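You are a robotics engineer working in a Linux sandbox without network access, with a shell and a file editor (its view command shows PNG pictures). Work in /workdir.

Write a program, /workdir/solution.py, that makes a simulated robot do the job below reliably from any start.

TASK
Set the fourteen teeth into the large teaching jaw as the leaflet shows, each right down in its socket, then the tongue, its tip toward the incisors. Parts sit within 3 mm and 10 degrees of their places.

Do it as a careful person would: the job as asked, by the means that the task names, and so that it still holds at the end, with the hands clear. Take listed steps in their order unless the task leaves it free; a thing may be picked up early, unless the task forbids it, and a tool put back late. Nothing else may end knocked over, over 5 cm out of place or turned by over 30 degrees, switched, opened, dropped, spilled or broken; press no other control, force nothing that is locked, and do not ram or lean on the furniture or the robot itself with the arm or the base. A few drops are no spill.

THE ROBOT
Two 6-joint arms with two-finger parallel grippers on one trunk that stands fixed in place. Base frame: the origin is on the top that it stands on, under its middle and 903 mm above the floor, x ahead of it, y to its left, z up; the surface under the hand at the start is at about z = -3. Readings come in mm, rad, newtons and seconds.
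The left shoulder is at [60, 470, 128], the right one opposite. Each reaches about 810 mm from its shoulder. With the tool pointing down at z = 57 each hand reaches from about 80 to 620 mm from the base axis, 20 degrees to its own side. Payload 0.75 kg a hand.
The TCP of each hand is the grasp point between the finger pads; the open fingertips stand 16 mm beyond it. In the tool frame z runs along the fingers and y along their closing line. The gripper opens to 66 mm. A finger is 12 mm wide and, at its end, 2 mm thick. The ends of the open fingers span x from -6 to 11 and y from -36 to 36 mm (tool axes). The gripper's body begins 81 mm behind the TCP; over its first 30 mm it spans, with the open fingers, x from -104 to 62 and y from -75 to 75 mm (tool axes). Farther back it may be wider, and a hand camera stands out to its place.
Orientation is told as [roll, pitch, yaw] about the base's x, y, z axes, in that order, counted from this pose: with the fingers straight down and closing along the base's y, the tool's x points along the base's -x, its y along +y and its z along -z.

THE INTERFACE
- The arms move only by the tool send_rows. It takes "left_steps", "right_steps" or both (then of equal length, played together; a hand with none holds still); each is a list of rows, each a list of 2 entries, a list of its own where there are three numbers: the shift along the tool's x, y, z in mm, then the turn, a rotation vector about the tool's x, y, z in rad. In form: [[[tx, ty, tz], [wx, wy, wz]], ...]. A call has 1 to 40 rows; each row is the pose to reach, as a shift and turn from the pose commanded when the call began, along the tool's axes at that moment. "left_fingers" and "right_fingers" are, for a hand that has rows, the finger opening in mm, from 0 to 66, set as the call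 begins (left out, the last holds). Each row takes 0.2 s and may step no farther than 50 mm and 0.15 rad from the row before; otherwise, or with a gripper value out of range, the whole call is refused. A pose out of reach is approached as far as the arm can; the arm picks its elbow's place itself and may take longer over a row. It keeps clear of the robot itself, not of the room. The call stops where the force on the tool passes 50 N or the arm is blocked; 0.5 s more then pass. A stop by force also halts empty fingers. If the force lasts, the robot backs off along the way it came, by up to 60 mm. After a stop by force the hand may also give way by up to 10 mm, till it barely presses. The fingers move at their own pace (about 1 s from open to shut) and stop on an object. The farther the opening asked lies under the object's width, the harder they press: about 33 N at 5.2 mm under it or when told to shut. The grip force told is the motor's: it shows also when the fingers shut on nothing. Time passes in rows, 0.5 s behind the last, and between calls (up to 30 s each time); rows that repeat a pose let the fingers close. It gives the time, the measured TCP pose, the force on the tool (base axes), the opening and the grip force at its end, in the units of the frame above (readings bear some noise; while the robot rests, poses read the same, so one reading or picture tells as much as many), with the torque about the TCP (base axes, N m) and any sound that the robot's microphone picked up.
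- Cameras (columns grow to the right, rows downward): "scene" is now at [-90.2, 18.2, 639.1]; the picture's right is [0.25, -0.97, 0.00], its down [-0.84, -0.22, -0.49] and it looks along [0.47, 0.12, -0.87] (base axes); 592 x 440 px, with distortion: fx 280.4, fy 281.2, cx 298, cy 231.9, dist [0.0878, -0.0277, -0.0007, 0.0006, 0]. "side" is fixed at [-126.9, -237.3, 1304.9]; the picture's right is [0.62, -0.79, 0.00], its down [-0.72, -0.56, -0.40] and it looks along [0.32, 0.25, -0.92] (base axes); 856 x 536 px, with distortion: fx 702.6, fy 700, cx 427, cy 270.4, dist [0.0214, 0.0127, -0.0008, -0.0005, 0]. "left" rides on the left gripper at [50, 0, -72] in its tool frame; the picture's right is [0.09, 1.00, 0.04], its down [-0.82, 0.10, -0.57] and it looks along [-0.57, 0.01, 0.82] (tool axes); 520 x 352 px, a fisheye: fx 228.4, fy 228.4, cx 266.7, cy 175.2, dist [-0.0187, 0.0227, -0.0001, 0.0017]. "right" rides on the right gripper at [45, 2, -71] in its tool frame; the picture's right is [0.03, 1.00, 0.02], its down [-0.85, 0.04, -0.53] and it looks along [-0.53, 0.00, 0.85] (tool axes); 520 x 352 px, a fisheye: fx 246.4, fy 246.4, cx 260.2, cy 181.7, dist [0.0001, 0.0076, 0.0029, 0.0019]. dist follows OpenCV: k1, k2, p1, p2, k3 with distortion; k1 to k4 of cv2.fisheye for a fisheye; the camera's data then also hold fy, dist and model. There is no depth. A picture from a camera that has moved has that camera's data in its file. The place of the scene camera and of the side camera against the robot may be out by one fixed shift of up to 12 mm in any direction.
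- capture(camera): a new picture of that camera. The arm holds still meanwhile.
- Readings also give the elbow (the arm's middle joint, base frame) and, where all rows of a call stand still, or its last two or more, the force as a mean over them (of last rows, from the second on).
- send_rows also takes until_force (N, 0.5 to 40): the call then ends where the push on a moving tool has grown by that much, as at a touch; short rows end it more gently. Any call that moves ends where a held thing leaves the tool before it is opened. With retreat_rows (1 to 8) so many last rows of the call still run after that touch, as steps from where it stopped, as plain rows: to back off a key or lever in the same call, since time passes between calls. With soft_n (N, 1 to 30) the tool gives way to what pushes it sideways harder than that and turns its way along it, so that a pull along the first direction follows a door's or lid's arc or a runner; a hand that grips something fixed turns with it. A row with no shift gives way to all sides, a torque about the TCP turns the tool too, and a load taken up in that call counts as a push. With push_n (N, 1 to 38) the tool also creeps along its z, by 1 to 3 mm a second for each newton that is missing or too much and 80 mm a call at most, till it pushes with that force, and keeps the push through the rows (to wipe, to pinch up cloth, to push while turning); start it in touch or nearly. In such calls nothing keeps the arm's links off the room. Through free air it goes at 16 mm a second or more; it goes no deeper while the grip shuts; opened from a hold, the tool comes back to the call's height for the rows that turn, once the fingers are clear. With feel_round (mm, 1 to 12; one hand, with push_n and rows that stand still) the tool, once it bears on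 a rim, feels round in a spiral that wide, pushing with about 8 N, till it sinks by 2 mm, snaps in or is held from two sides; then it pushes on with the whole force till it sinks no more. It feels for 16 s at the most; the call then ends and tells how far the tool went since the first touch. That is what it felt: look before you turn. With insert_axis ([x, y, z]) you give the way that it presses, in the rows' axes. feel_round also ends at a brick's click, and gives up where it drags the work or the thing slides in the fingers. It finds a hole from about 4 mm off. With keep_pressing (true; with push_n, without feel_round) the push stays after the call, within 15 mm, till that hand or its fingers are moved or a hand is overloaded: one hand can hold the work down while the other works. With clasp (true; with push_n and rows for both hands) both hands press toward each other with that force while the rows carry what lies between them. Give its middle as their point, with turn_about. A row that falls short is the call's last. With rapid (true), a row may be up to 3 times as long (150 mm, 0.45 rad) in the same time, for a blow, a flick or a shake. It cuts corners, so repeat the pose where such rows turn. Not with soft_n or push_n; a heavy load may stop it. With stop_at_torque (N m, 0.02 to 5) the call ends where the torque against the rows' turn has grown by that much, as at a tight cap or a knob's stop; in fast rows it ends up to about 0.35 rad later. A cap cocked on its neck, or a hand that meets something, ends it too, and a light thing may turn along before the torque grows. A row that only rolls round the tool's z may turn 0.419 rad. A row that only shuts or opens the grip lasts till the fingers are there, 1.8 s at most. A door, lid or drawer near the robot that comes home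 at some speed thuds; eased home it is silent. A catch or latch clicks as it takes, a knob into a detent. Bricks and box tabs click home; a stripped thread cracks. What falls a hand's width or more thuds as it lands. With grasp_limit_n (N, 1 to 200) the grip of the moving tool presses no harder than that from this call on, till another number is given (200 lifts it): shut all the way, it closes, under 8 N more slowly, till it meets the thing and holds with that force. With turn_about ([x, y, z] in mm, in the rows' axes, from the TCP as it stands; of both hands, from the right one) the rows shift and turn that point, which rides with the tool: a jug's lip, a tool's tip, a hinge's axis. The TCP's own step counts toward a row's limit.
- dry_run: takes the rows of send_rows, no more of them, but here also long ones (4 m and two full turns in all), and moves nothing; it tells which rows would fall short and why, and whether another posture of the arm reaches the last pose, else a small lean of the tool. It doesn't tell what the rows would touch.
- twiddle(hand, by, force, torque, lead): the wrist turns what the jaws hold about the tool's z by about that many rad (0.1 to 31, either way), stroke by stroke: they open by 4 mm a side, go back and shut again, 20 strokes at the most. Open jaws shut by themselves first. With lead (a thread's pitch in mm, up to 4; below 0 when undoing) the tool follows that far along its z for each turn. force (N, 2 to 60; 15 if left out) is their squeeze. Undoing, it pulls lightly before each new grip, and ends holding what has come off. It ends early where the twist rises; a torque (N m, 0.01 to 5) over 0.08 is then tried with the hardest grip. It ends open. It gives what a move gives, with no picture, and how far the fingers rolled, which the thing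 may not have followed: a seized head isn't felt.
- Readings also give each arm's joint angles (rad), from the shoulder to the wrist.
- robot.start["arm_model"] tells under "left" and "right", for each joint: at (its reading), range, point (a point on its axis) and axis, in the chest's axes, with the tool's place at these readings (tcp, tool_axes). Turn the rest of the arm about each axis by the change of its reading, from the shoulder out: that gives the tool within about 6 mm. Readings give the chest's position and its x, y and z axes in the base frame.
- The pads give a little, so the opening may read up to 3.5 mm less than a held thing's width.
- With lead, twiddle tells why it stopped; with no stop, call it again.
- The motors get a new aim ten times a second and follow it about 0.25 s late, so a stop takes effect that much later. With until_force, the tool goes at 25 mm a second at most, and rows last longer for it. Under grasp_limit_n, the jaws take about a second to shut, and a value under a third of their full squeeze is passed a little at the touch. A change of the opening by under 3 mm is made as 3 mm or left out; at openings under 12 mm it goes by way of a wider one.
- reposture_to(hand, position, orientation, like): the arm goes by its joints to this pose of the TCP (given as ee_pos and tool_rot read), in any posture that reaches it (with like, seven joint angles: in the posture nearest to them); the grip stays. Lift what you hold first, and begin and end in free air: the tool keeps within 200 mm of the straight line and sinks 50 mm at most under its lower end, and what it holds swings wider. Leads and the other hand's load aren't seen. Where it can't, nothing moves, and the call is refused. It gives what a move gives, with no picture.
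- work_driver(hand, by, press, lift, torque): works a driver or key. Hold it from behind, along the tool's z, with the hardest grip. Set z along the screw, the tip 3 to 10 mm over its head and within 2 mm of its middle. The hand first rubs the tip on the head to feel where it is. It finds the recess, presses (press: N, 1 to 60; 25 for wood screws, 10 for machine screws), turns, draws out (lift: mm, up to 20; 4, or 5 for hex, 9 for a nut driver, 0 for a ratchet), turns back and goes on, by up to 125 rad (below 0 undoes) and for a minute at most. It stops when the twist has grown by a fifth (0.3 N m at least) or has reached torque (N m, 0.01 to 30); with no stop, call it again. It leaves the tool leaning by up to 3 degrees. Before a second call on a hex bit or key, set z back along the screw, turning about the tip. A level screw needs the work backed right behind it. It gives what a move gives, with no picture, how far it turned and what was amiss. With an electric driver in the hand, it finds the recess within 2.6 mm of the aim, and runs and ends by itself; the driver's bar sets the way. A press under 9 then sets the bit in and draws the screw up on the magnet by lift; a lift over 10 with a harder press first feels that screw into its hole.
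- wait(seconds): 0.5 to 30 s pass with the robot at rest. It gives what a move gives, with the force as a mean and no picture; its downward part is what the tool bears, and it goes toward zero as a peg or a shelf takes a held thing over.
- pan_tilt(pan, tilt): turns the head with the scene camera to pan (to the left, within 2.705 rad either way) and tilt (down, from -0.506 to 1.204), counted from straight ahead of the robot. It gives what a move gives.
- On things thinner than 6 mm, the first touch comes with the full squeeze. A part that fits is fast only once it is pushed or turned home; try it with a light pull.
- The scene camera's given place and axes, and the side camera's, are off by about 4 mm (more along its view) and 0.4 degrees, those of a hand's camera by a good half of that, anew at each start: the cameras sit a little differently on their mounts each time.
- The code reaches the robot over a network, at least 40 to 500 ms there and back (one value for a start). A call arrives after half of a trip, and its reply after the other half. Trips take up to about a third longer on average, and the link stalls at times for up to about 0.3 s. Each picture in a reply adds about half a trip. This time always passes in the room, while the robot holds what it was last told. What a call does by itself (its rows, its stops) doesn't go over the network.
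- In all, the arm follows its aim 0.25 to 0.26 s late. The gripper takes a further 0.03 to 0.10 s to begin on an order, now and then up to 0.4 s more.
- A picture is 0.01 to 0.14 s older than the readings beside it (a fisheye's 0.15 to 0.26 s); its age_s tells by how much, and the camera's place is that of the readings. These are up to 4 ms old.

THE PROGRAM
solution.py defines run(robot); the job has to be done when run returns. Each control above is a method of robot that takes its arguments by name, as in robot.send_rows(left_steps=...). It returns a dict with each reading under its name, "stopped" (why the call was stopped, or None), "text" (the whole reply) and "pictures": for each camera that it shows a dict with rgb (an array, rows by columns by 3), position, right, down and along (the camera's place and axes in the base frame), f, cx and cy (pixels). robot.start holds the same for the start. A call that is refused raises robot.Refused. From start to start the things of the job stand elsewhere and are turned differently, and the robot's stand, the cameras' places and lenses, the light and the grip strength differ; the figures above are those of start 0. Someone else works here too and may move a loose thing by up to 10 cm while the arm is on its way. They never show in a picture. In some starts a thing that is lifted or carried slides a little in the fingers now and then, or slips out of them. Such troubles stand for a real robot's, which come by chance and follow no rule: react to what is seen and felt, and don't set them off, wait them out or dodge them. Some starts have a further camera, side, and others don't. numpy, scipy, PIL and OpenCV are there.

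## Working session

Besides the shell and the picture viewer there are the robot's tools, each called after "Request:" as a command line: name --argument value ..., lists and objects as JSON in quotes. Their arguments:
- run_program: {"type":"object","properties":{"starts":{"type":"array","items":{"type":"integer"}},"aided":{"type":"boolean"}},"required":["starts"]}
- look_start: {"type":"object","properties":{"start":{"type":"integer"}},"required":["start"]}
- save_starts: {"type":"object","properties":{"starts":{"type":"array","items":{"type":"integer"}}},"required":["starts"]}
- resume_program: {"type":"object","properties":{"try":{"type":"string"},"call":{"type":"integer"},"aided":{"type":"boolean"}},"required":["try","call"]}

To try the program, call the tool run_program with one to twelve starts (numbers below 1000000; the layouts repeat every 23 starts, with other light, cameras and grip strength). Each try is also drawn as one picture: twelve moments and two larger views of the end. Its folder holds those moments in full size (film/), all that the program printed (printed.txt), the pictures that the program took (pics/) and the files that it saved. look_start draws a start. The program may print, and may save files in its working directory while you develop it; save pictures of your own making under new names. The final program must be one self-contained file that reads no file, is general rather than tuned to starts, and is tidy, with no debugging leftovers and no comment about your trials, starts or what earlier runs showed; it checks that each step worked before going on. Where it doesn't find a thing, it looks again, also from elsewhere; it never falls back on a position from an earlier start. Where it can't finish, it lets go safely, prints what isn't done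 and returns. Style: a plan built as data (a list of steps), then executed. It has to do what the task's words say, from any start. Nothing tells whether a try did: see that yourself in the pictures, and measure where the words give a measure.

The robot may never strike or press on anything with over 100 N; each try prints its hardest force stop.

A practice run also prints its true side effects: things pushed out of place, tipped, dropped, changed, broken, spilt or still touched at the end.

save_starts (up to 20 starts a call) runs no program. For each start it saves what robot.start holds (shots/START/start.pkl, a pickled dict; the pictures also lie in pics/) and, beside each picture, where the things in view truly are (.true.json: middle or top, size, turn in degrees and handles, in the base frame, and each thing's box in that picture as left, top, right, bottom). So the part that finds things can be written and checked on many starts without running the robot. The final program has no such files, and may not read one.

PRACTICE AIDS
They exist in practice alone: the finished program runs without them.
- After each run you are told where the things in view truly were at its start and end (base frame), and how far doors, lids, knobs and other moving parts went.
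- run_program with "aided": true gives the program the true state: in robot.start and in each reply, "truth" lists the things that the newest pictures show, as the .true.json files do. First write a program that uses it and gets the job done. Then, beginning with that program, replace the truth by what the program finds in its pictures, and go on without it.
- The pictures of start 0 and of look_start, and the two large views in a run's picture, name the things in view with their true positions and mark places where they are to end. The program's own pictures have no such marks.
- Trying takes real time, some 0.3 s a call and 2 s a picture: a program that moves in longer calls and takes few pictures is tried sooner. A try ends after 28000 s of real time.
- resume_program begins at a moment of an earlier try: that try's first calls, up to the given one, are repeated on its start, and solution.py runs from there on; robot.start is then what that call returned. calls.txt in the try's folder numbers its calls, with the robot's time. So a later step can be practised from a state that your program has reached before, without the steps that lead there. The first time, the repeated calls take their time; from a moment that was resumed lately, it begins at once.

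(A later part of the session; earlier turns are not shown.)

View /workdir/v/a.png

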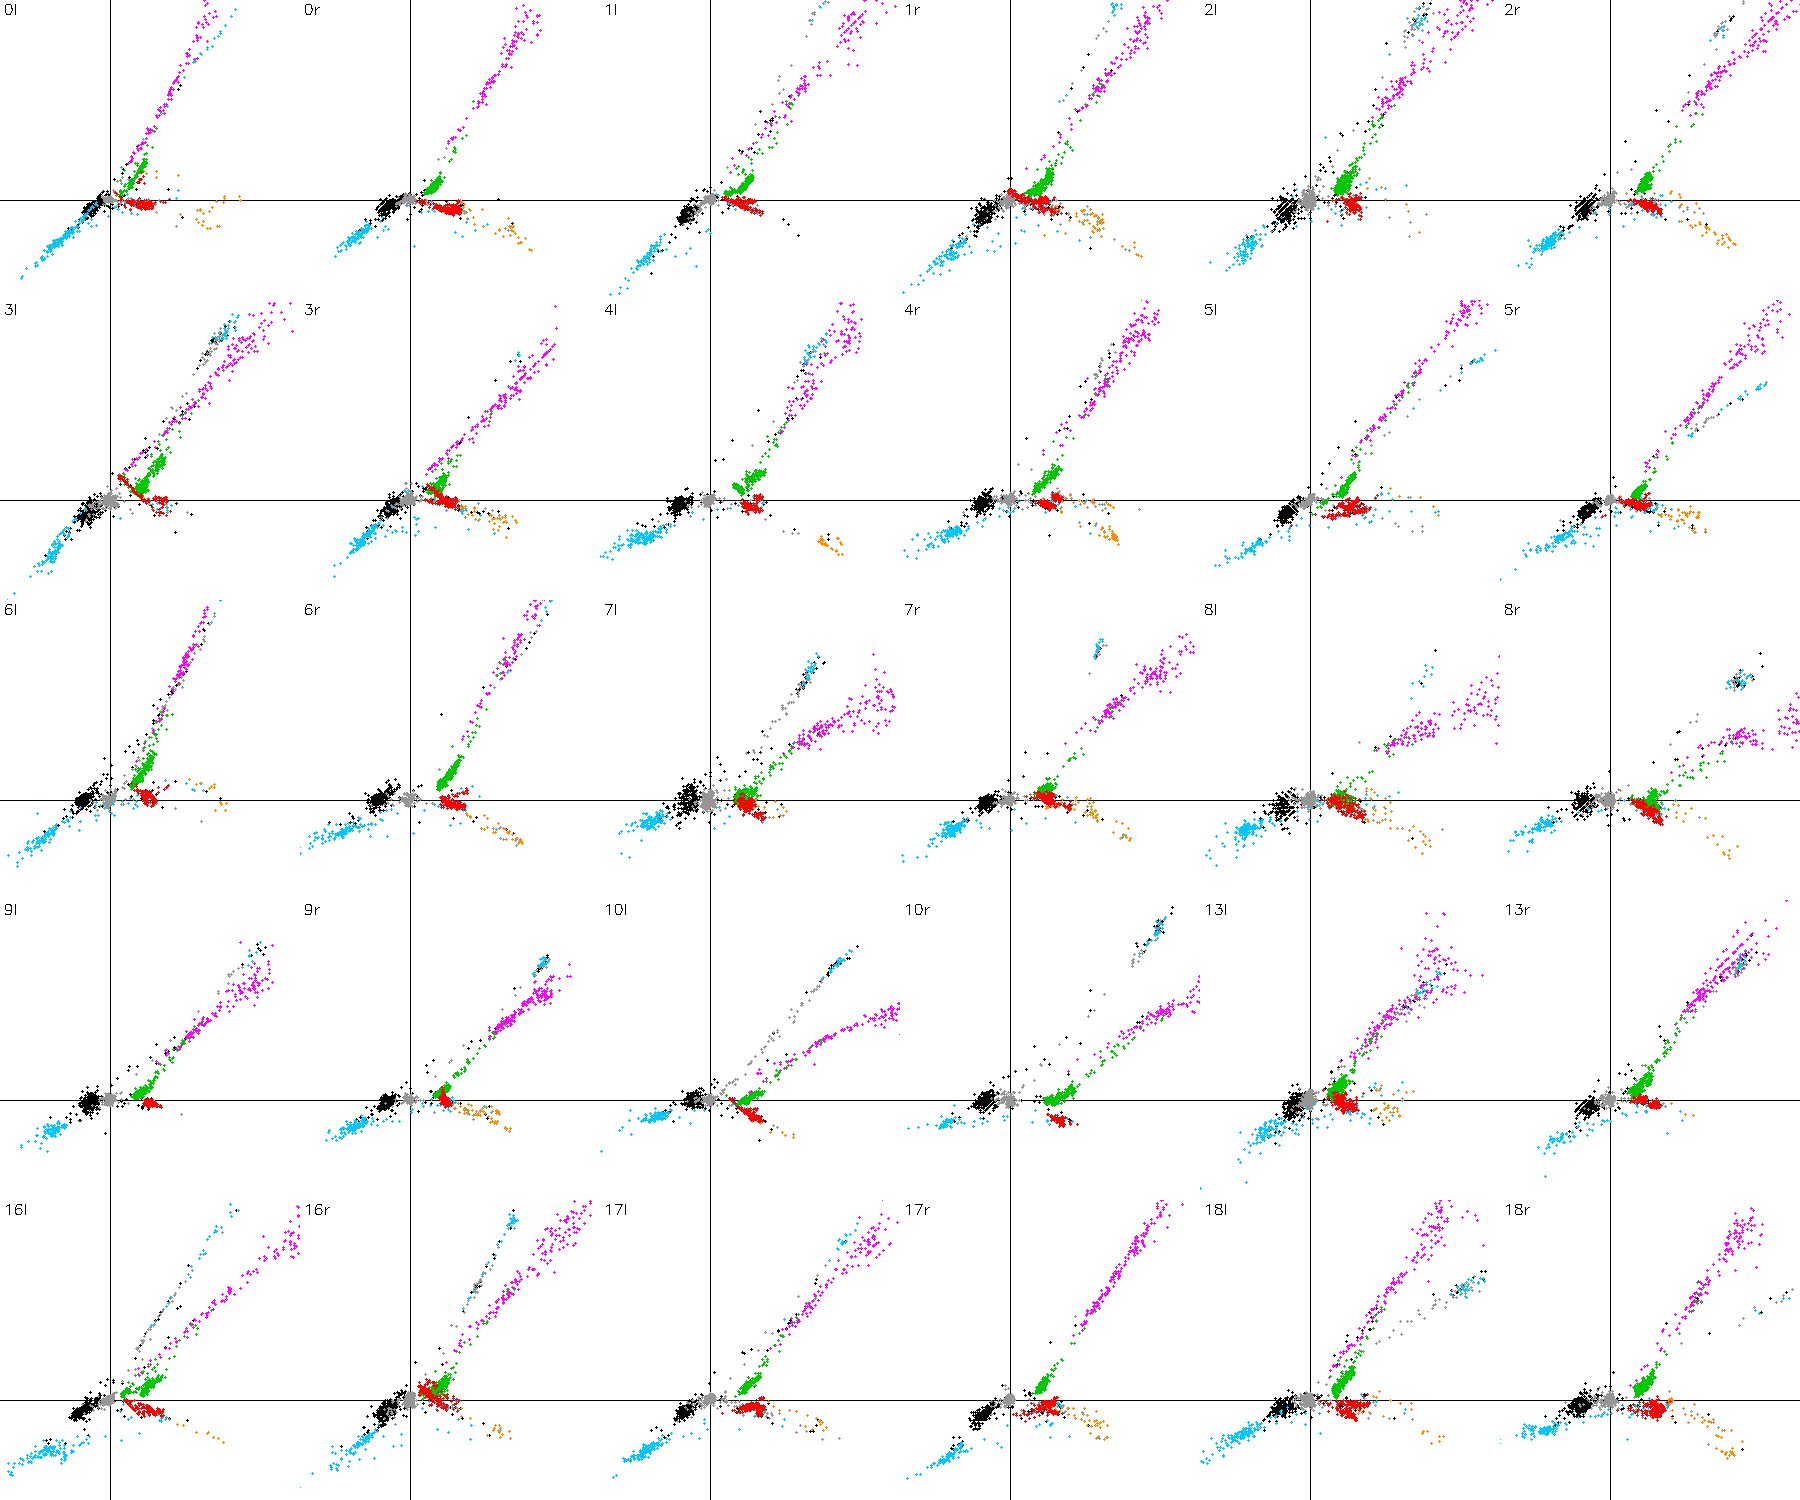

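```bash
cd /workdir && ls . src dev && wc -l src/*.py && cat src/a_geometry.py src/b_camera.py
```

```text
.:
dev
pics
runs
shots
solution.py
src
start0
summ.py
v

dev:
cam.py
ex1.py
ex2.py
ex3.py
ex4.py
exbase.py
fake.py
kin.py
kit0.py
log.py
mk.py
mont.py
plot.py
t1.py
t10.py
t11.py
t12.py
t13.py
t14.py
t15.py
t16.py
t17.py
t18.py
t2.py
t3.py
t4.py
t5.py
t6.py
t7.py
t8.py
t9.py
truth.py
x1.py

src:
a_geometry.py
b_camera.py
c_kit.py
d_gripper.py
e_parts.py
g_motion.py
h_bench.py
  143 src/a_geometry.py
  100 src/b_camera.py
  266 src/c_kit.py
   79 src/d_gripper.py
   49 src/e_parts.py
  145 src/g_motion.py
  147 src/h_bench.py
  929 total
"""Sets fourteen teeth and the tongue into the large teaching jaw.

All places are kept in the frame of the kit: origin under the middle of the jaw on top of
the mat, x along the mat, y toward the molars, z up, in millimetres of the nominal model.
The kit's place and size and the errors of both arms are measured from the pictures.
"""
from dataclasses import dataclass, field
from itertools import product

import cv2
import numpy as np
from scipy import ndimage
from scipy.interpolate import CubicSpline
from scipy.spatial import ConvexHull
from scipy.spatial.transform import Rotation

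# ---------------------------------------------------------------------------- geometry

X_AXIS, Y_AXIS, UP = np.eye(3)


def unit(v):
    return v / (np.linalg.norm(v, axis=-1, keepdims=True) + 1e-12)


def rot(vector):
    return cv2.Rodrigues(np.asarray(vector, float))[0]


def rotvec(matrix):
    return Rotation.from_matrix(matrix).as_rotvec()


def frame(rotation=np.eye(3), origin=(0, 0, 0)):
    pose = np.eye(4)
    pose[:3, :3], pose[:3, 3] = rotation, origin
    return pose


def inverse(pose):
    return frame(pose[:3, :3].T, -pose[:3, 3] @ pose[:3, :3])


def carry(pose, points):
    return np.asarray(points, float) @ pose[:3, :3].T + pose[:3, 3]


def shifted(pose, shift):
    return frame(pose[:3, :3], pose[:3, 3] + shift)


def blend(a, b, share):
    turn = rot(rotvec(a[:3, :3].T @ b[:3, :3]) * share)
    return frame(a[:3, :3] @ turn, a[:3, 3] + (b[:3, 3] - a[:3, 3]) * share)


LEVER = 200.0  # a twist is a shift in mm and a turn in rad times this


def twisted(pose, twist):
    return pose @ frame(rot(twist[3:] / LEVER), twist[:3])


def twist_between(a, b):
    step = inverse(a) @ b
    return np.r_[step[:3, 3], rotvec(step[:3, :3]) * LEVER]


def degrees_between(a, b):
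    return np.degrees(np.arccos(np.clip(unit(a) @ unit(b), -1, 1)))


def superellipse(half_x, half_y, power, count):
    angle = np.arange(count) * 2 * np.pi / count
    c, s = np.cos(angle), np.sin(angle)
    radius = (abs(c) ** power + abs(s) ** power) ** (-1 / power)
    return np.stack([half_x * radius * c, half_y * radius * s], 1)


def rectangle(x, y, half_x, half_y):
    return np.array([x, y]) + np.array([[-1, -1], [1, -1], [1, 1], [-1, 1]]) * [half_x, half_y]


# -------------------------------------------------------------------------- kinematics

SIDE = {"left": -1, "right": 1}
UPPER_ARM, FOREARM, HAND_LENGTH = np.array([59.55, 0, 300]), 300.0, 199.7
TOOL_DOWN = np.diag([-1.0, 1, -1])
JOINT_RANGE = np.array([[-0.7, -1.6, 0.5, -2.6, 0.25, -2.98], [1.7, 1.17, 2.9, 2.6, 2.15, 2.98]])


def shoulder(hand):
    return np.array([60, -470.0 * SIDE[hand], 128])


def links(hand, q):
    """Elbow, wrist and tool pose in the base frame."""
    side = SIDE[hand]
    axes = rot(UP * side * q[0]) @ rot(Y_AXIS * q[1])
    elbow = shoulder(hand) + axes @ UPPER_ARM
    axes = axes @ rot(Y_AXIS * q[2])
    wrist = elbow + axes[:, 2] * FOREARM
    axes = axes @ rot(UP * side * q[3]) @ rot(Y_AXIS * q[4]) @ rot(UP * side * q[5])
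    return elbow, wrist, frame(axes, wrist + axes[:, 2] * HAND_LENGTH)


def forward(hand, q):
    return links(hand, q)[2]


def joints_for(hand, pose):
    """Joint angles for a tool pose in the base frame; a stretched arm if it is too far."""
    side, upper = SIDE[hand], np.linalg.norm(UPPER_ARM)
    crank = np.arctan2(UPPER_ARM[0], UPPER_ARM[2])
    w = pose[:3, 3] - pose[:3, 2] * HAND_LENGTH - shoulder(hand)
    waist = np.arctan2(w[1], w[0])
    bend = np.arccos(np.clip((w @ w - upper ** 2 - FOREARM ** 2) / (2 * upper * FOREARM), -1, 1))
    lean = (np.arctan2(np.hypot(w[0], w[1]), w[2]) - crank
            - np.arctan2(FOREARM * np.sin(bend), upper + FOREARM * np.cos(bend)))
    m = (rot(UP * waist) @ rot(Y_AXIS * (lean + bend + crank))).T @ pose[:3, :3]
    return np.array([side * waist, lean, bend + crank, side * np.arctan2(m[1, 2], m[0, 2]),
                     np.arccos(np.clip(m[2, 2], -1, 1)), side * np.arctan2(m[2, 1], -m[2, 0])])


def joint_margin(q):
    return min((q - JOINT_RANGE[0]).min(), (JOINT_RANGE[1] - q).min())


def gravity_load(q):
    """The weight's pull on each joint, about 1 where it is greatest."""
    pitch = q[1] + q[2]
    across = np.sin(pitch) * np.cos(q[3]) * np.cos(q[4]) + np.cos(pitch) * np.sin(q[4])
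    reach = np.sin(pitch) * np.cos(q[4]) + np.cos(pitch) * np.cos(q[3]) * np.sin(q[4])
    outer = np.sin(pitch) + 0.2 * reach
    return np.array([0, 0.45 * np.sin(q[1] + 0.2) + 0.55 * outer, outer,
                     -np.sin(pitch) * np.sin(q[3]) * np.sin(q[4]), across, 0])


def read_pose(reply, hand):
    rotation = Rotation.from_euler("xyz", reply[hand + "_tool_rot"]).as_matrix() @ TOOL_DOWN
    return frame(rotation, reply[hand + "_ee_pos"])


# ---------------------------------------------------------------------------- pictures

class View:
    """A picture with its lens and the camera's pose."""

    def __init__(self, picture):
        self.rgb = picture["rgb"]
        self.smooth = cv2.GaussianBlur(self.rgb, (0, 0), 0.55)
        axes = np.array([picture["right"], picture["down"], picture["along"]]).T
        self.pose = frame(Rotation.from_matrix(axes).as_matrix(), picture["position"])
        self.focal = np.array([picture["f"], picture.get("fy", picture["f"])])
        self.centre = np.array([picture["cx"], picture["cy"]])
        self.dist = np.array(picture.get("dist", np.zeros(5)), float)
        self.fisheye = picture.get("model") == "fisheye"
        self.free = np.ones(self.rgb.shape[:2], bool)

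    @property
    def eye(self):
        return self.pose[:3, 3]

    def local(self, points):
        return (points - self.eye) @ self.pose[:3, :3]

    def lens(self, p):
        k = self.dist
        if self.fisheye:
            r = np.hypot(p[..., 0], p[..., 1]) + 1e-9
            t = np.arctan2(r, p[..., 2])
            s = np.minimum(t * t, 1.7)
            gain = t * (1 + s * (k[0] + s * (k[1] + s * (k[2] + s * k[3])))) / r
            return p[..., :2] * gain[..., None] * self.focal + self.centre
        depth = np.maximum(p[..., 2], 1e-3)
        x, y = p[..., 0] / depth, p[..., 1] / depth
        s = np.minimum(x * x + y * y, 2.0)
        gain = 1 + s * (k[0] + s * (k[1] + s * k[4]))
        return np.stack([x * gain + 2 * k[2] * x * y + k[3] * (s + 2 * x * x),
                         y * gain + 2 * k[3] * x * y + k[2] * (s + 2 * y * y)],
                        -1) * self.focal + self.centre

    def project(self, points):
        return self.lens(self.local(points))

    def pick(self, image, pixels, outside=0):
        """The values of an image at the nearest pixels."""
        col, row = np.moveaxis(np.rint(pixels).astype(int), -1, 0)
        inside = (col >= 0) & (row >= 0) & (col < image.shape[1]) & (row < image.shape[0])
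        values = image[row * inside, col * inside]
        values[~inside] = outside
        return values

    def slopes(self, points, normals):
        """How far each point's image moves along its normal per mm that the point moves."""
        p = self.local(points)
        steps = self.lens(p + np.eye(3)[:, None] * 0.01) - self.lens(p)
        return (steps * normals).sum(-1).T * 100 @ self.pose[:3, :3].T

    def twist_slopes(self, points, normals):
        """The same per unit of the camera's own twist."""
        slope = self.slopes(points, normals) @ self.pose[:3, :3]
        return -np.hstack([slope, np.cross(self.local(points), slope) / LEVER])

    def profiles(self, pixels, normals, reach):
        """Offsets along the normals, and at each the colour and its drop from in to out."""
        offsets = np.arange(-reach - 1.5, reach + 1.6, 0.5)
        along = normals[:, ::-1] * [-1, 1]
        colour = 0.0
        for side in (-0.8, 0, 0.8):
            at = (pixels + along * side)[:, None] + normals[:, None] * offsets[:, None]
            colour += cv2.remap(self.smooth, at.astype(np.float32), None, cv2.INTER_LINEAR,
                                borderMode=cv2.BORDER_REPLICATE) / 3
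        drop = colour[:, :-2] - colour[:, 2:]
        return offsets[2:-2], colour[:, 2:-2], (drop[:, :-2] + 2 * drop[:, 1:-1] + drop[:, 2:]) / 4


def strongest_edges(offsets, strength, reach):
    """For each profile the offset and the height of its best peak, near ones preferred."""
    before, here, after = strength[:, :-2], strength[:, 1:-1], strength[:, 2:]
    peaks = np.where((here >= before) & (here >= after), here, 0)
    best = np.argmax(peaks * np.exp(-0.5 * (offsets[1:-1] / reach) ** 2), 1)
    at = np.arange(len(best)), best
    shift = (before[at] - after[at]) / (2 * (before[at] - 2 * here[at] + after[at]) - 1e-9)
    return offsets[1:-1][best] + 0.5 * np.clip(shift, -1, 1), peaks[at]


def robust_step(slopes, misses, trust, reach, stiffness, pull):
    """The least-squares step that heeds no outliers, held by a spring toward pull."""
    step = np.zeros(len(pull))
    for width in (0.6, 0.5, 0.3, 0.25, 0.25):
        weight = trust / (1 + ((misses - slopes @ step) / max(reach * width, 0.4)) ** 2)
        information = slopes.T @ (slopes * weight[:, None])
        step = np.linalg.solve(information + stiffness,
                               slopes.T @ (weight * misses) + stiffness @ pull)
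    return step, information, misses - slopes @ step


def fill_hull(image, pixels, value):
    hull = cv2.convexHull(np.clip(pixels * 4, -2e4, 2e4).round().astype(np.int32))
    cv2.fillConvexPoly(image, hull, value, shift=2)
```

```bash
cd /workdir && cat src/c_kit.py src/d_gripper.py src/e_parts.py
```

```text
# ------------------------------------------------------------- the mat, holders and jaw

TABLE_Z, BASE_Z, RIM_Z, HOLDER_Z, POST_Z = -8.0, 14.7, 58.5, 18.0, 35.5
MAT = rectangle(0, -6.5, 295.6, 127.6)
JAW_BASE = np.array([[41.5, -95], [83.5, -60.7], [110.3, -1.2], [110.4, 95], [-110.4, 95],
                     [-110.3, -1.2], [-83.5, -60.7], [-41.5, -95]])
POST = (0, 38.4, 13.9, 24.75)
GUM_OUTER = [(0, -77.4), (20, -74.8), (40, -66.7), (58, -53.8), (73.8, -34), (85.2, -12),
             (96.8, 16), (102.1, 46), (106.6, 74)]
GUM_INNER = [(0, -47.3), (11, -46.2), (22, -41.4), (32, -32.3), (47.1, -10), (52.5, 6),
             (56.8, 28), (60.8, 52), (63.3, 76)]
# kind, x, y, turn and half sizes of the mouth, in the leaflet's order
HALF_ARCH = [("molar", 81.65, 50.37, 1.45, 11.9, 10.6), ("molar", 75.64, 17.6, 1.33, 11.9, 10.7),
             ("premolar", 66.89, -8.83, 1.16, 7.7, 8.3), ("premolar", 56.55, -28.44, 0.99, 7.7, 8.4),
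             ("canine", 42.42, -45.41, 0.73, 7.6, 7.7),
             ("incisor", 26.1, -56.58, 0.44, 6.1, 6.5), ("incisor", 8.97, -61.72, 0.15, 6.1, 6.5)]
SOCKETS = [(kind, side * x, y, side * turn, a, b)
           for kind, x, y, turn, a, b in HALF_ARCH for side in (1, -1)]
HOLDER_HALF = {"incisor": (11.35, 12), "canine": (12.65, 13.2), "premolar": (12.85, 13.85),
               "molar": (16.8, 16.3), "tongue": (25.45, 14.1)}
HOLDERS = [(kind, x, y) for x, rows, kinds in (
    (-170.2, (-101.1, -38.9, 23.3, 85.4), ("incisor", "molar", "premolar", "molar")),
    (-250.5, (-101.1, -38.9, 23.3, 85.4), ("premolar", "canine", "incisor", "molar")),
    (170.2, (-101.1, -45.6, 9.9), ("canine", "incisor", "molar")),
    (250.5, (-101.1, -45.6, 9.9), ("premolar", "incisor", "premolar")),
    (212.4, (86.3,), ("tongue",))) for y, kind in zip(rows, kinds)]
# how the colour falls when an edge is crossed outward
DARK, CYAN, LIGHT, RED, HOLLOW = np.array([[-0.33, -0.33, -0.33], [0, 0.5, 0.5], [0.6, 0.4, 0],
                                           [1, -1, 0], [-1, 0, 0]])
GRID_ORIGIN, GRID_SHAPE = np.array([-540, -440]), (800, 1080)


def arch(half, count):
    """Points and tangents of a curve that is mirrored about the jaw's middle."""
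    knots = np.vstack([np.array(half[:0:-1]) * [-1, 1], half])
    curve = CubicSpline(np.arange(len(knots)), knots)
    at = np.linspace(0.15, len(knots) - 1.15, count)
    return curve(at), unit(curve(at, 1))


def block_edges(corners, bottom, top, spacing, contrast):
    """Rows of point, tangent, the normals of both faces and contrast along a prism's edges."""
    sides = np.roll(corners, -1, 0) - corners
    for corner, side, last in zip(corners, sides, np.roll(sides, 1, 0)):
        tangent = np.r_[unit(side), 0]
        normal = np.cross(tangent, UP)
        count = max(3, round(np.linalg.norm(side) / spacing))
        for share in 0.07 + 0.86 * (np.arange(count) + 0.5) / count:
            yield np.r_[corner + side * share, top, tangent, normal, UP, contrast]
            yield np.r_[corner + side * share, bottom, tangent, normal, -UP, contrast]
        if top - bottom > 15:
            behind = np.cross(np.r_[unit(last), 0], UP)
            yield np.r_[corner, (bottom + top) / 2, UP, normal, behind, contrast]


def kit_edges():
    yield from block_edges(MAT, TABLE_Z - 1, 0, 11, DARK)
    for kind, x, y in HOLDERS:
        yield from block_edges(rectangle(x, y, *HOLDER_HALF[kind]), 0, HOLDER_Z, 8, CYAN)
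    yield from block_edges(JAW_BASE, 0, BASE_Z, 9, LIGHT)
    yield from block_edges(rectangle(*POST), BASE_Z, POST_Z, 8, RED)
    for half, sign in ((GUM_OUTER, 1), (GUM_INNER, -1)):
        for point, (tx, ty) in zip(*arch(half, 48)):
            yield np.r_[point, BASE_Z, tx, ty, 0, sign * ty, -sign * tx, 0.12, -UP, RED]
    for _, x, y, turn, a, b in SOCKETS:
        rim = np.c_[superellipse(a, b, 2.74, 24), np.zeros(24)] @ rot(UP * turn).T + [x, y, RIM_Z]
        for point, tangent in zip(rim[1::2], unit(np.roll(rim[::2], -1, 0) - rim[::2])):
            lean = 0.1 * np.cross(tangent, UP)
            yield np.r_[point, tangent, UP + lean, lean - UP, HOLLOW]


def fill_grid(grid, outline, value):
    cv2.fillPoly(grid, [np.round((outline - GRID_ORIGIN) * 16).astype(np.int32)], value, shift=4)


def kit_heights():
    """The height of the kit's top over a grid of millimetres."""
    heights = np.full(GRID_SHAPE, TABLE_Z, np.float32)
    outer, inner = arch(GUM_OUTER, 40)[0], arch(GUM_INNER, 40)[0]
    layers = [(MAT, 0), (JAW_BASE, BASE_Z), (rectangle(*POST), POST_Z)]
    layers += [(rectangle(x, y, *HOLDER_HALF[kind]), HOLDER_Z) for kind, x, y in HOLDERS]
    layers += [(np.vstack([outer + (inner - outer) * inset, (inner + (outer - inner) * inset)[::-1]]), z)
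               for inset, z in ((0, 30), (0.05, 45), (0.11, 53), (0.17, RIM_Z))]
    for outline, z in layers:
        fill_grid(heights, outline, z)
    return heights


EDGES = np.array(list(kit_edges()))
HEIGHTS = kit_heights()
CORES = cv2.erode(HEIGHTS, np.ones((3, 3)))


def on_grid(grid, points):
    cell = np.rint(points[..., :2] - GRID_ORIGIN).astype(int)
    return grid[cell[..., 1].clip(0, grid.shape[0] - 1), cell[..., 0].clip(0, grid.shape[1] - 1)]


def clear_sight(points, eye, step=3.0):
    """Which points the kit doesn't hide from the eye."""
    path = points[:, None] + unit(eye - points)[:, None] * np.arange(step, 110, step)[:, None]
    return (on_grid(CORES, path) < path[..., 2] + 0.5).all(1)


def seen_edges(view, free):
    """The kit's edges in plain sight: points, pixels, outward normals and contrasts."""
    points, tangents, face_a, face_b, contrasts = np.split(EDGES, 5, 1)
    sight = unit(view.eye - points)
    a, b = (sight * face_a).sum(1), (sight * face_b).sum(1)
    pixels = view.project(points)
    seen = (a * b < 0) & (np.maximum(a, b) > 0.08) & view.pick(free, pixels)
    seen[seen] = clear_sight(points[seen], view.eye)
    points, pixels = points[seen], pixels[seen]
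    normals = unit(view.project(points + tangents[seen] / 2) - pixels)[:, ::-1] * [1, -1]
    outward = view.project(points + (face_a + face_b)[seen] / 2) - pixels
    return points, pixels, normals * np.sign((outward * normals).sum(1))[:, None], contrasts[seen]


def edge_scorer(view, free, blur):
    """The seen edge points, and a function that rates sets of pixels as their images."""
    points, _, normals, contrasts = seen_edges(view, free)
    image = cv2.GaussianBlur(np.log(view.rgb + np.float32(40)), (0, 0), blur)
    gradient = np.stack([cv2.Sobel(image, -1, 1, 0), cv2.Sobel(image, -1, 0, 1)], -1) / 8
    kinds, kind_of = np.unique(contrasts, axis=0, return_inverse=True)
    gradient = np.einsum("hwcd,kc->khwd", gradient, kinds)
    gradient *= view.free[..., None] / (np.linalg.norm(gradient, axis=-1, keepdims=True) + 0.02)
    some = slice(None, None, len(points) // 250 + 1)

    def score(pixels):
        col, row = np.moveaxis(np.rint(pixels).astype(int), -1, 0)
        found = gradient[kind_of.ravel()[some], row.clip(0, image.shape[0] - 1),
                         col.clip(0, image.shape[1] - 1)]
        match = -(found * normals[some]).sum(-1)
        return (match * abs(match)).mean(-1)

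    return points[some], score


def locate_kit(view):
    """The kit's pose in the base frame and how well it matches, from a picture of the scene."""
    camera = view.pose
    view.pose = inverse(frame(rot(-UP * np.pi / 2), (350, 0, 0))) @ camera
    points, score = edge_scorer(view, view.free, 1.8)
    view.pose = camera
    places = np.array(list(product(range(220, 480, 7), range(-220, 220, 7), [0])))
    best = (-1, None)
    for yaw in np.radians(np.arange(-120, -59, 2)):
        scores = score(view.project(points @ rot(UP * yaw).T + places[:, None]))
        if scores.max() > best[0]:
            best = (scores.max(), frame(rot(UP * yaw), places[scores.argmax()]))
    return best[1], best[0]


def search_turns(view, free, span):
    """Turns the camera, by up to span degrees, to where the kit's edges match best."""
    points, score = edge_scorer(view, free, 1.6)
    slopes = np.stack([view.twist_slopes(points, axis) for axis in np.eye(2)], 1)
    turns = np.radians(np.arange(-span, span + 0.01, min(1, span / 4))) * LEVER
    twists = np.array(list(product([0], [0], (-span, 0, span), turns, turns, turns[::2])))
    scores = score(view.project(points) + np.einsum("nij,hj->hni", slopes, twists))
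    view.pose = twisted(view.pose, twists[scores.argmax()])


def align(view, edges, reaches, stiffness=np.eye(6) * 0.01):
    """Moves the camera till the edges match; gives the information and the share matched."""
    start = view.pose
    for reach in reaches:
        points, pixels, normals, contrasts = edges()
        if len(points) < 25:
            return np.zeros((6, 6)), 0.0
        offsets, colour, drop = view.profiles(pixels, normals, reach)
        misses, strength = strongest_edges(offsets, (drop * contrasts[:, None]).sum(-1), reach)
        trust = np.clip((strength / (colour.mean((1, 2)) + 40) - 0.015) / 0.04, 0, 1)
        step, information, misses = robust_step(
            view.twist_slopes(points, normals), misses, trust, reach,
            stiffness, twist_between(view.pose, start))
        view.pose = twisted(view.pose, step)
    return information / 0.5 ** 2, np.mean(trust * (abs(misses) < 0.7))


class Calibration:
    """The kit's pose and scale, and each arm's joint offsets, flex and camera mount."""

    KIT_SPREAD = [20, 20, 10, 0.05, 0.04]
    MOUNT_SPREAD = np.array([1.6, 1.6, 3, 1, 1, 1])
    ARM_SPREAD = [0.02, 0.01, 0.01, 0.06, 0.035, 0.05] + [0.007] * 6 + list(MOUNT_SPREAD)
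    SCATTER = np.diag([0.5] * 6) ** 2  # of a camera pose about this model

    def __init__(self, kit, mounts):
        """mounts holds for each hand the camera's pose in the tool frame and its information."""
        self.mounts = {hand: mounts[hand][0] for hand in SIDE}
        self.spread = np.r_[self.KIT_SPREAD, self.ARM_SPREAD, self.ARM_SPREAD]
        self.prior = np.zeros(len(self.spread))
        self.prior[:5] = *kit[:3, 3], np.arctan2(kit[1, 0], kit[0, 0]), 1
        self.values = self.prior.copy()
        self.stiffness = np.diag(self.spread ** -2.0)
        for hand, first in (("left", 17), ("right", 35)):
            self.stiffness[first:first + 6, first:first + 6] += mounts[hand][1]
        self.covariance = np.linalg.inv(self.stiffness)
        self.sightings = []

    @property
    def scale(self):
        return self.values[4]

    def of_arm(self, hand):
        return np.split(np.split(self.values[5:], 2)[hand == "right"], 3)

    @property
    def kit(self):
        return frame(rot(UP * self.values[3]), self.values[:3])

    def to_kit(self, pose):
        pose = inverse(self.kit) @ pose
        return frame(pose[:3, :3], pose[:3, 3] / self.scale)

    def tool(self, hand, q):
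        offsets, flex, _ = self.of_arm(hand)
        return self.to_kit(forward(hand, q + offsets + flex * gravity_load(q)))

    def joints(self, hand, tool):
        offsets, flex, _ = self.of_arm(hand)
        q = joints_for(hand, self.kit @ frame(tool[:3, :3], tool[:3, 3] * self.scale)) - offsets
        return q - flex * gravity_load(q)

    def mount(self, hand):
        mount = twisted(self.mounts[hand], self.of_arm(hand)[2])
        return frame(mount[:3, :3], mount[:3, 3] / self.scale)

    def camera(self, hand, q):
        return self.tool(hand, q) @ self.mount(hand)

    def slopes(self, hand, q):
        here, kept, columns = self.camera(hand, q), self.values, []
        for step in np.diag(self.spread * 0.01):
            self.values = kept + step
            columns.append(twist_between(here, self.camera(hand, q)) / step.sum())
        self.values = kept
        return np.array(columns).T

    def doubt(self, hand, q):
        """How far, in degrees of its view, a camera may be from where it is reckoned."""
        slopes = self.slopes(hand, q)
        return np.degrees(np.sqrt(np.trace(slopes @ self.covariance @ slopes.T)) / LEVER)

    def learn(self, hand, q, camera, information):
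        weight = np.linalg.solve(information @ self.SCATTER + np.eye(6), information)
        self.sightings.append((hand, q, camera, weight, self.slopes(hand, q)))
        for _ in range(3 if len(self.sightings) < 20 else 1):
            normal = self.stiffness.copy()
            gradient = normal @ (self.prior - self.values)
            for hand, q, camera, weight, slopes in self.sightings:
                miss = twist_between(self.camera(hand, q), camera)
                weight = weight / np.sqrt(1 + miss @ weight @ miss / 20)
                normal += slopes.T @ weight @ slopes
                gradient += slopes.T @ weight @ miss
            self.covariance = np.linalg.inv(normal)
            self.values = self.values + self.covariance @ gradient

    def fuse(self, hand, q, camera, information):
        """The best guess of a camera's pose, from the arm and from the picture together."""
        reckoned = self.camera(hand, q)
        gain = np.linalg.solve(information + np.linalg.inv(self.SCATTER), information)
        return twisted(reckoned, gain @ twist_between(reckoned, camera))


# ------------------------------------------------------------------------- the gripper

OPEN = 66.0
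FINGERTIP = np.array([3.7, 0, 15.6])
# sections of a finger: z, both ends in x, and both faces in y counted from half the opening
FINGER = np.array([[15.6, -1.2, 8.6, -0.1, 1.9], [-20, -14.1, 15.7, 3.5, 17.3],
                   [-42, -22, 20, 5.7, 24.5], [-50, -25, 27, 6.3, 26.5],
                   [-62, -27, 27, 6.5, 27.5], [-82, -22, 19, 6.5, 28]])
# boxes of rail, hand camera, the bracket opposite and wrist: x, y and z ranges
BODY = [((-34, 32), (-76, 76), (-115, -81)), ((32, 66), (-20, 20), (-95, -66)),
        ((-95, -34), (-24, 24), (-135, -88)), ((-118, -95), (-24, 24), (-135, -92)),
        ((-35, 35), (-35, 35), (-215, -115))]


def finger_section(z, opening, side):
    low, high, inner, outer = (np.interp(-z, -FINGER[:, 0], column) for column in FINGER.T[1:])
    inner, outer = side * (opening / 2 + inner), side * (opening / 2 + outer)
    return np.array([[low, inner, z], [high, inner, z], [high, outer, z], [low, outer, z]])


def along_outline(corners, count):
    share = (np.arange(count) / count)[:, None, None]
    return (corners + (np.roll(corners, -1, 0) - corners) * share).reshape(-1, 3)


def box_surface(ranges, spacing=14):
    axes = [np.linspace(low, high, int((high - low) / spacing) + 2) for low, high in ranges]
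    points = np.array(list(product(*axes)))
    return points[(points[:, :, None] == np.array(ranges)).any((1, 2))]


SHUT_FINGERS = np.vstack([along_outline(finger_section(z, 0.3, side), 3) for side in (1, -1)
                          for z in (15.6, 12, 8, 4, 0, -5, -11, -18, -26, -36, -48, -62)])
BODY_POINTS = np.vstack([box_surface(ranges) for ranges in BODY])


def finger_points(opening):
    return SHUT_FINGERS + np.sign(SHUT_FINGERS[:, 1:2]) * Y_AXIS * opening / 2


def mask_fingers(view, mount, opening):
    """Marks where a hand camera sees past its own fingers and within its lens."""
    covered = np.zeros(view.free.shape, np.uint8)
    levels = np.r_[15.6, -2, FINGER[1:, 0]]
    for side in (1, -1):
        rings = [view.lens(carry(inverse(mount), along_outline(finger_section(z, opening, side), 4)))
                 for z in levels]
        for pair in zip(rings, rings[1:]):
            fill_hull(covered, np.vstack(pair), 1)
    rows, cols = np.indices(covered.shape)
    covered[np.hypot(cols - view.centre[0], rows - view.centre[1]) > 245] = 1
    covered[:2], covered[-2:] = 1, 1
    view.free = cv2.dilate(covered, cv2.getStructuringElement(cv2.MORPH_ELLIPSE, (5, 5))) == 0


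def finger_edges(view, opening):
    """The straight outlines of the fingers' ends, as seen_edges gives the kit's."""
    points, tangents, inside = [], [], []
    for side in (1, -1):
        tip, root = finger_section(15.6, opening, side), finger_section(-20, opening, side)
        for a, b, count in ((tip[0], root[0], 30), (tip[2], root[2], 24), (tip[0], tip[1], 4)):
            points += list(a + (b - a) * np.linspace(0.15, 0.85, count)[:, None])
            tangents += [unit(b - a)] * count
            inside += [0.7 * tip.mean(0) + 0.3 * root.mean(0)] * count
    points, pixels = np.array(points), view.project(np.array(points))
    normals = unit(view.project(points + np.array(tangents) / 3) - pixels)[:, ::-1] * [1, -1]
    normals *= np.sign(((pixels - view.project(np.array(inside))) * normals).sum(1))[:, None]
    return points, pixels, normals, np.tile(DARK, (len(points), 1))


def measure_mount(reply, picture, hand):
    """A hand camera's pose in the tool frame, from where it sees the fingers."""
    view = View(picture)
    given = view.pose = inverse(read_pose(reply, hand)) @ view.pose
    information, share = align(view, lambda: finger_edges(view, reply[hand + "_width"]),
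                               (12, 8, 5, 3, 2, 2), np.diag(Calibration.MOUNT_SPREAD ** -2) / 10)
    return (view.pose, information) if share > 0.55 else (given, np.zeros((6, 6)))


# --------------------------------------------------------------------------- the parts

def loft(levels, power, cusps=0, depth=0.0, offsets=None):
    """Vertices of a convex piece through rings of (z, half x, half y); cusps wave its top."""
    count, rings = 40, []
    wave = depth * (0.5 + 0.5 * np.cos(cusps * np.arange(count) * 2 * np.pi / count))
    for k, (z, a, b) in enumerate(levels):
        heights = z - wave * max(0, 1 - (len(levels) - 1 - k) / 2)
        rings.append(np.c_[superellipse(a, b, power, count), heights] + (offsets[k] if offsets else 0))
    return np.vstack(rings)


def tongue_body():
    sections = [(-47.5, 18.5, 7.9, 27.6), (-42.5, 24.2, 11.6, 31.4), (-25.4, 26.6, 12.8, 32.9),
                (0, 25.7, 12.4, 32.2), (20.5, 23.2, 10.8, 30), (34.3, 18.8, 8.6, 27.6),
                (44, 13.1, 6.2, 25.4), (49.8, 3.8, 1.8, 23.1)]
    return loft([s[:3] for s in sections], 3.0, offsets=[Y_AXIS * s[3] for s in sections])[:, [2, 0, 1]]


# Each part is a list of convex pieces, its crown first; z runs up from the root's tip.
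PIECES = {
    "incisor": [loft([(31.2, 6.2, 6.7), (36.1, 7.5, 7), (41, 8.1, 6.5), (47.1, 8.2, 5.1),
                      (52.9, 7.5, 3.4), (56.3, 6.2, 2.3)], 2.85),
                loft([(0, 2.4, 3.3), (31.2, 6.2, 6.5)], 2.85)],
    "canine": [loft([(37.5, 7.9, 8), (43, 9.4, 8.3), (50.7, 10.2, 7.3), (54.9, 9.1, 6.4),
                     (61, 6.4, 4.8), (66.9, 2, 2.5)], 2.8),
               loft([(0, 3.7, 3.8), (37.5, 7.8, 7.7)], 2.8)],
    "premolar": [loft([(32.9, 7.5, 8.4), (37.3, 9.3, 10.3), (43.2, 10.15, 11.4), (49.3, 10.15, 11.3),
                       (53.9, 9, 10.5), (57.4, 7.9, 8.8)], 2.85, 2, 4.6),
                 loft([(0, 3.6, 3.6), (32.9, 7, 8.7)], 2.85)],
    "molar": [loft([(27.7, 10.5, 10), (33.4, 14.25, 13.55), (39.4, 15.75, 14.7), (44.7, 15.35, 14.5),
                    (48.1, 14.2, 13.2), (51, 12.4, 10.8)], 2.9, 4, 4.4)]
    + [loft([(0, 1.4, 5.6), (27.7, 6, 10.4)], 2.9, offsets=[X_AXIS * 4.1 * side, X_AXIS * 5.2 * side])
       for side in (1, -1)],
    "tongue": [tongue_body(), loft([(0, 12, 3.5), (21, 16, 6)], 3.0)],
}
VERTICES = {kind: np.vstack(pieces) for kind, pieces in PIECES.items()}


@dataclass(eq=False)
class Part:
    kind: str
    pose: np.ndarray
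    seated: bool = False

    def points(self):
        return carry(self.pose, VERTICES[self.kind])
```

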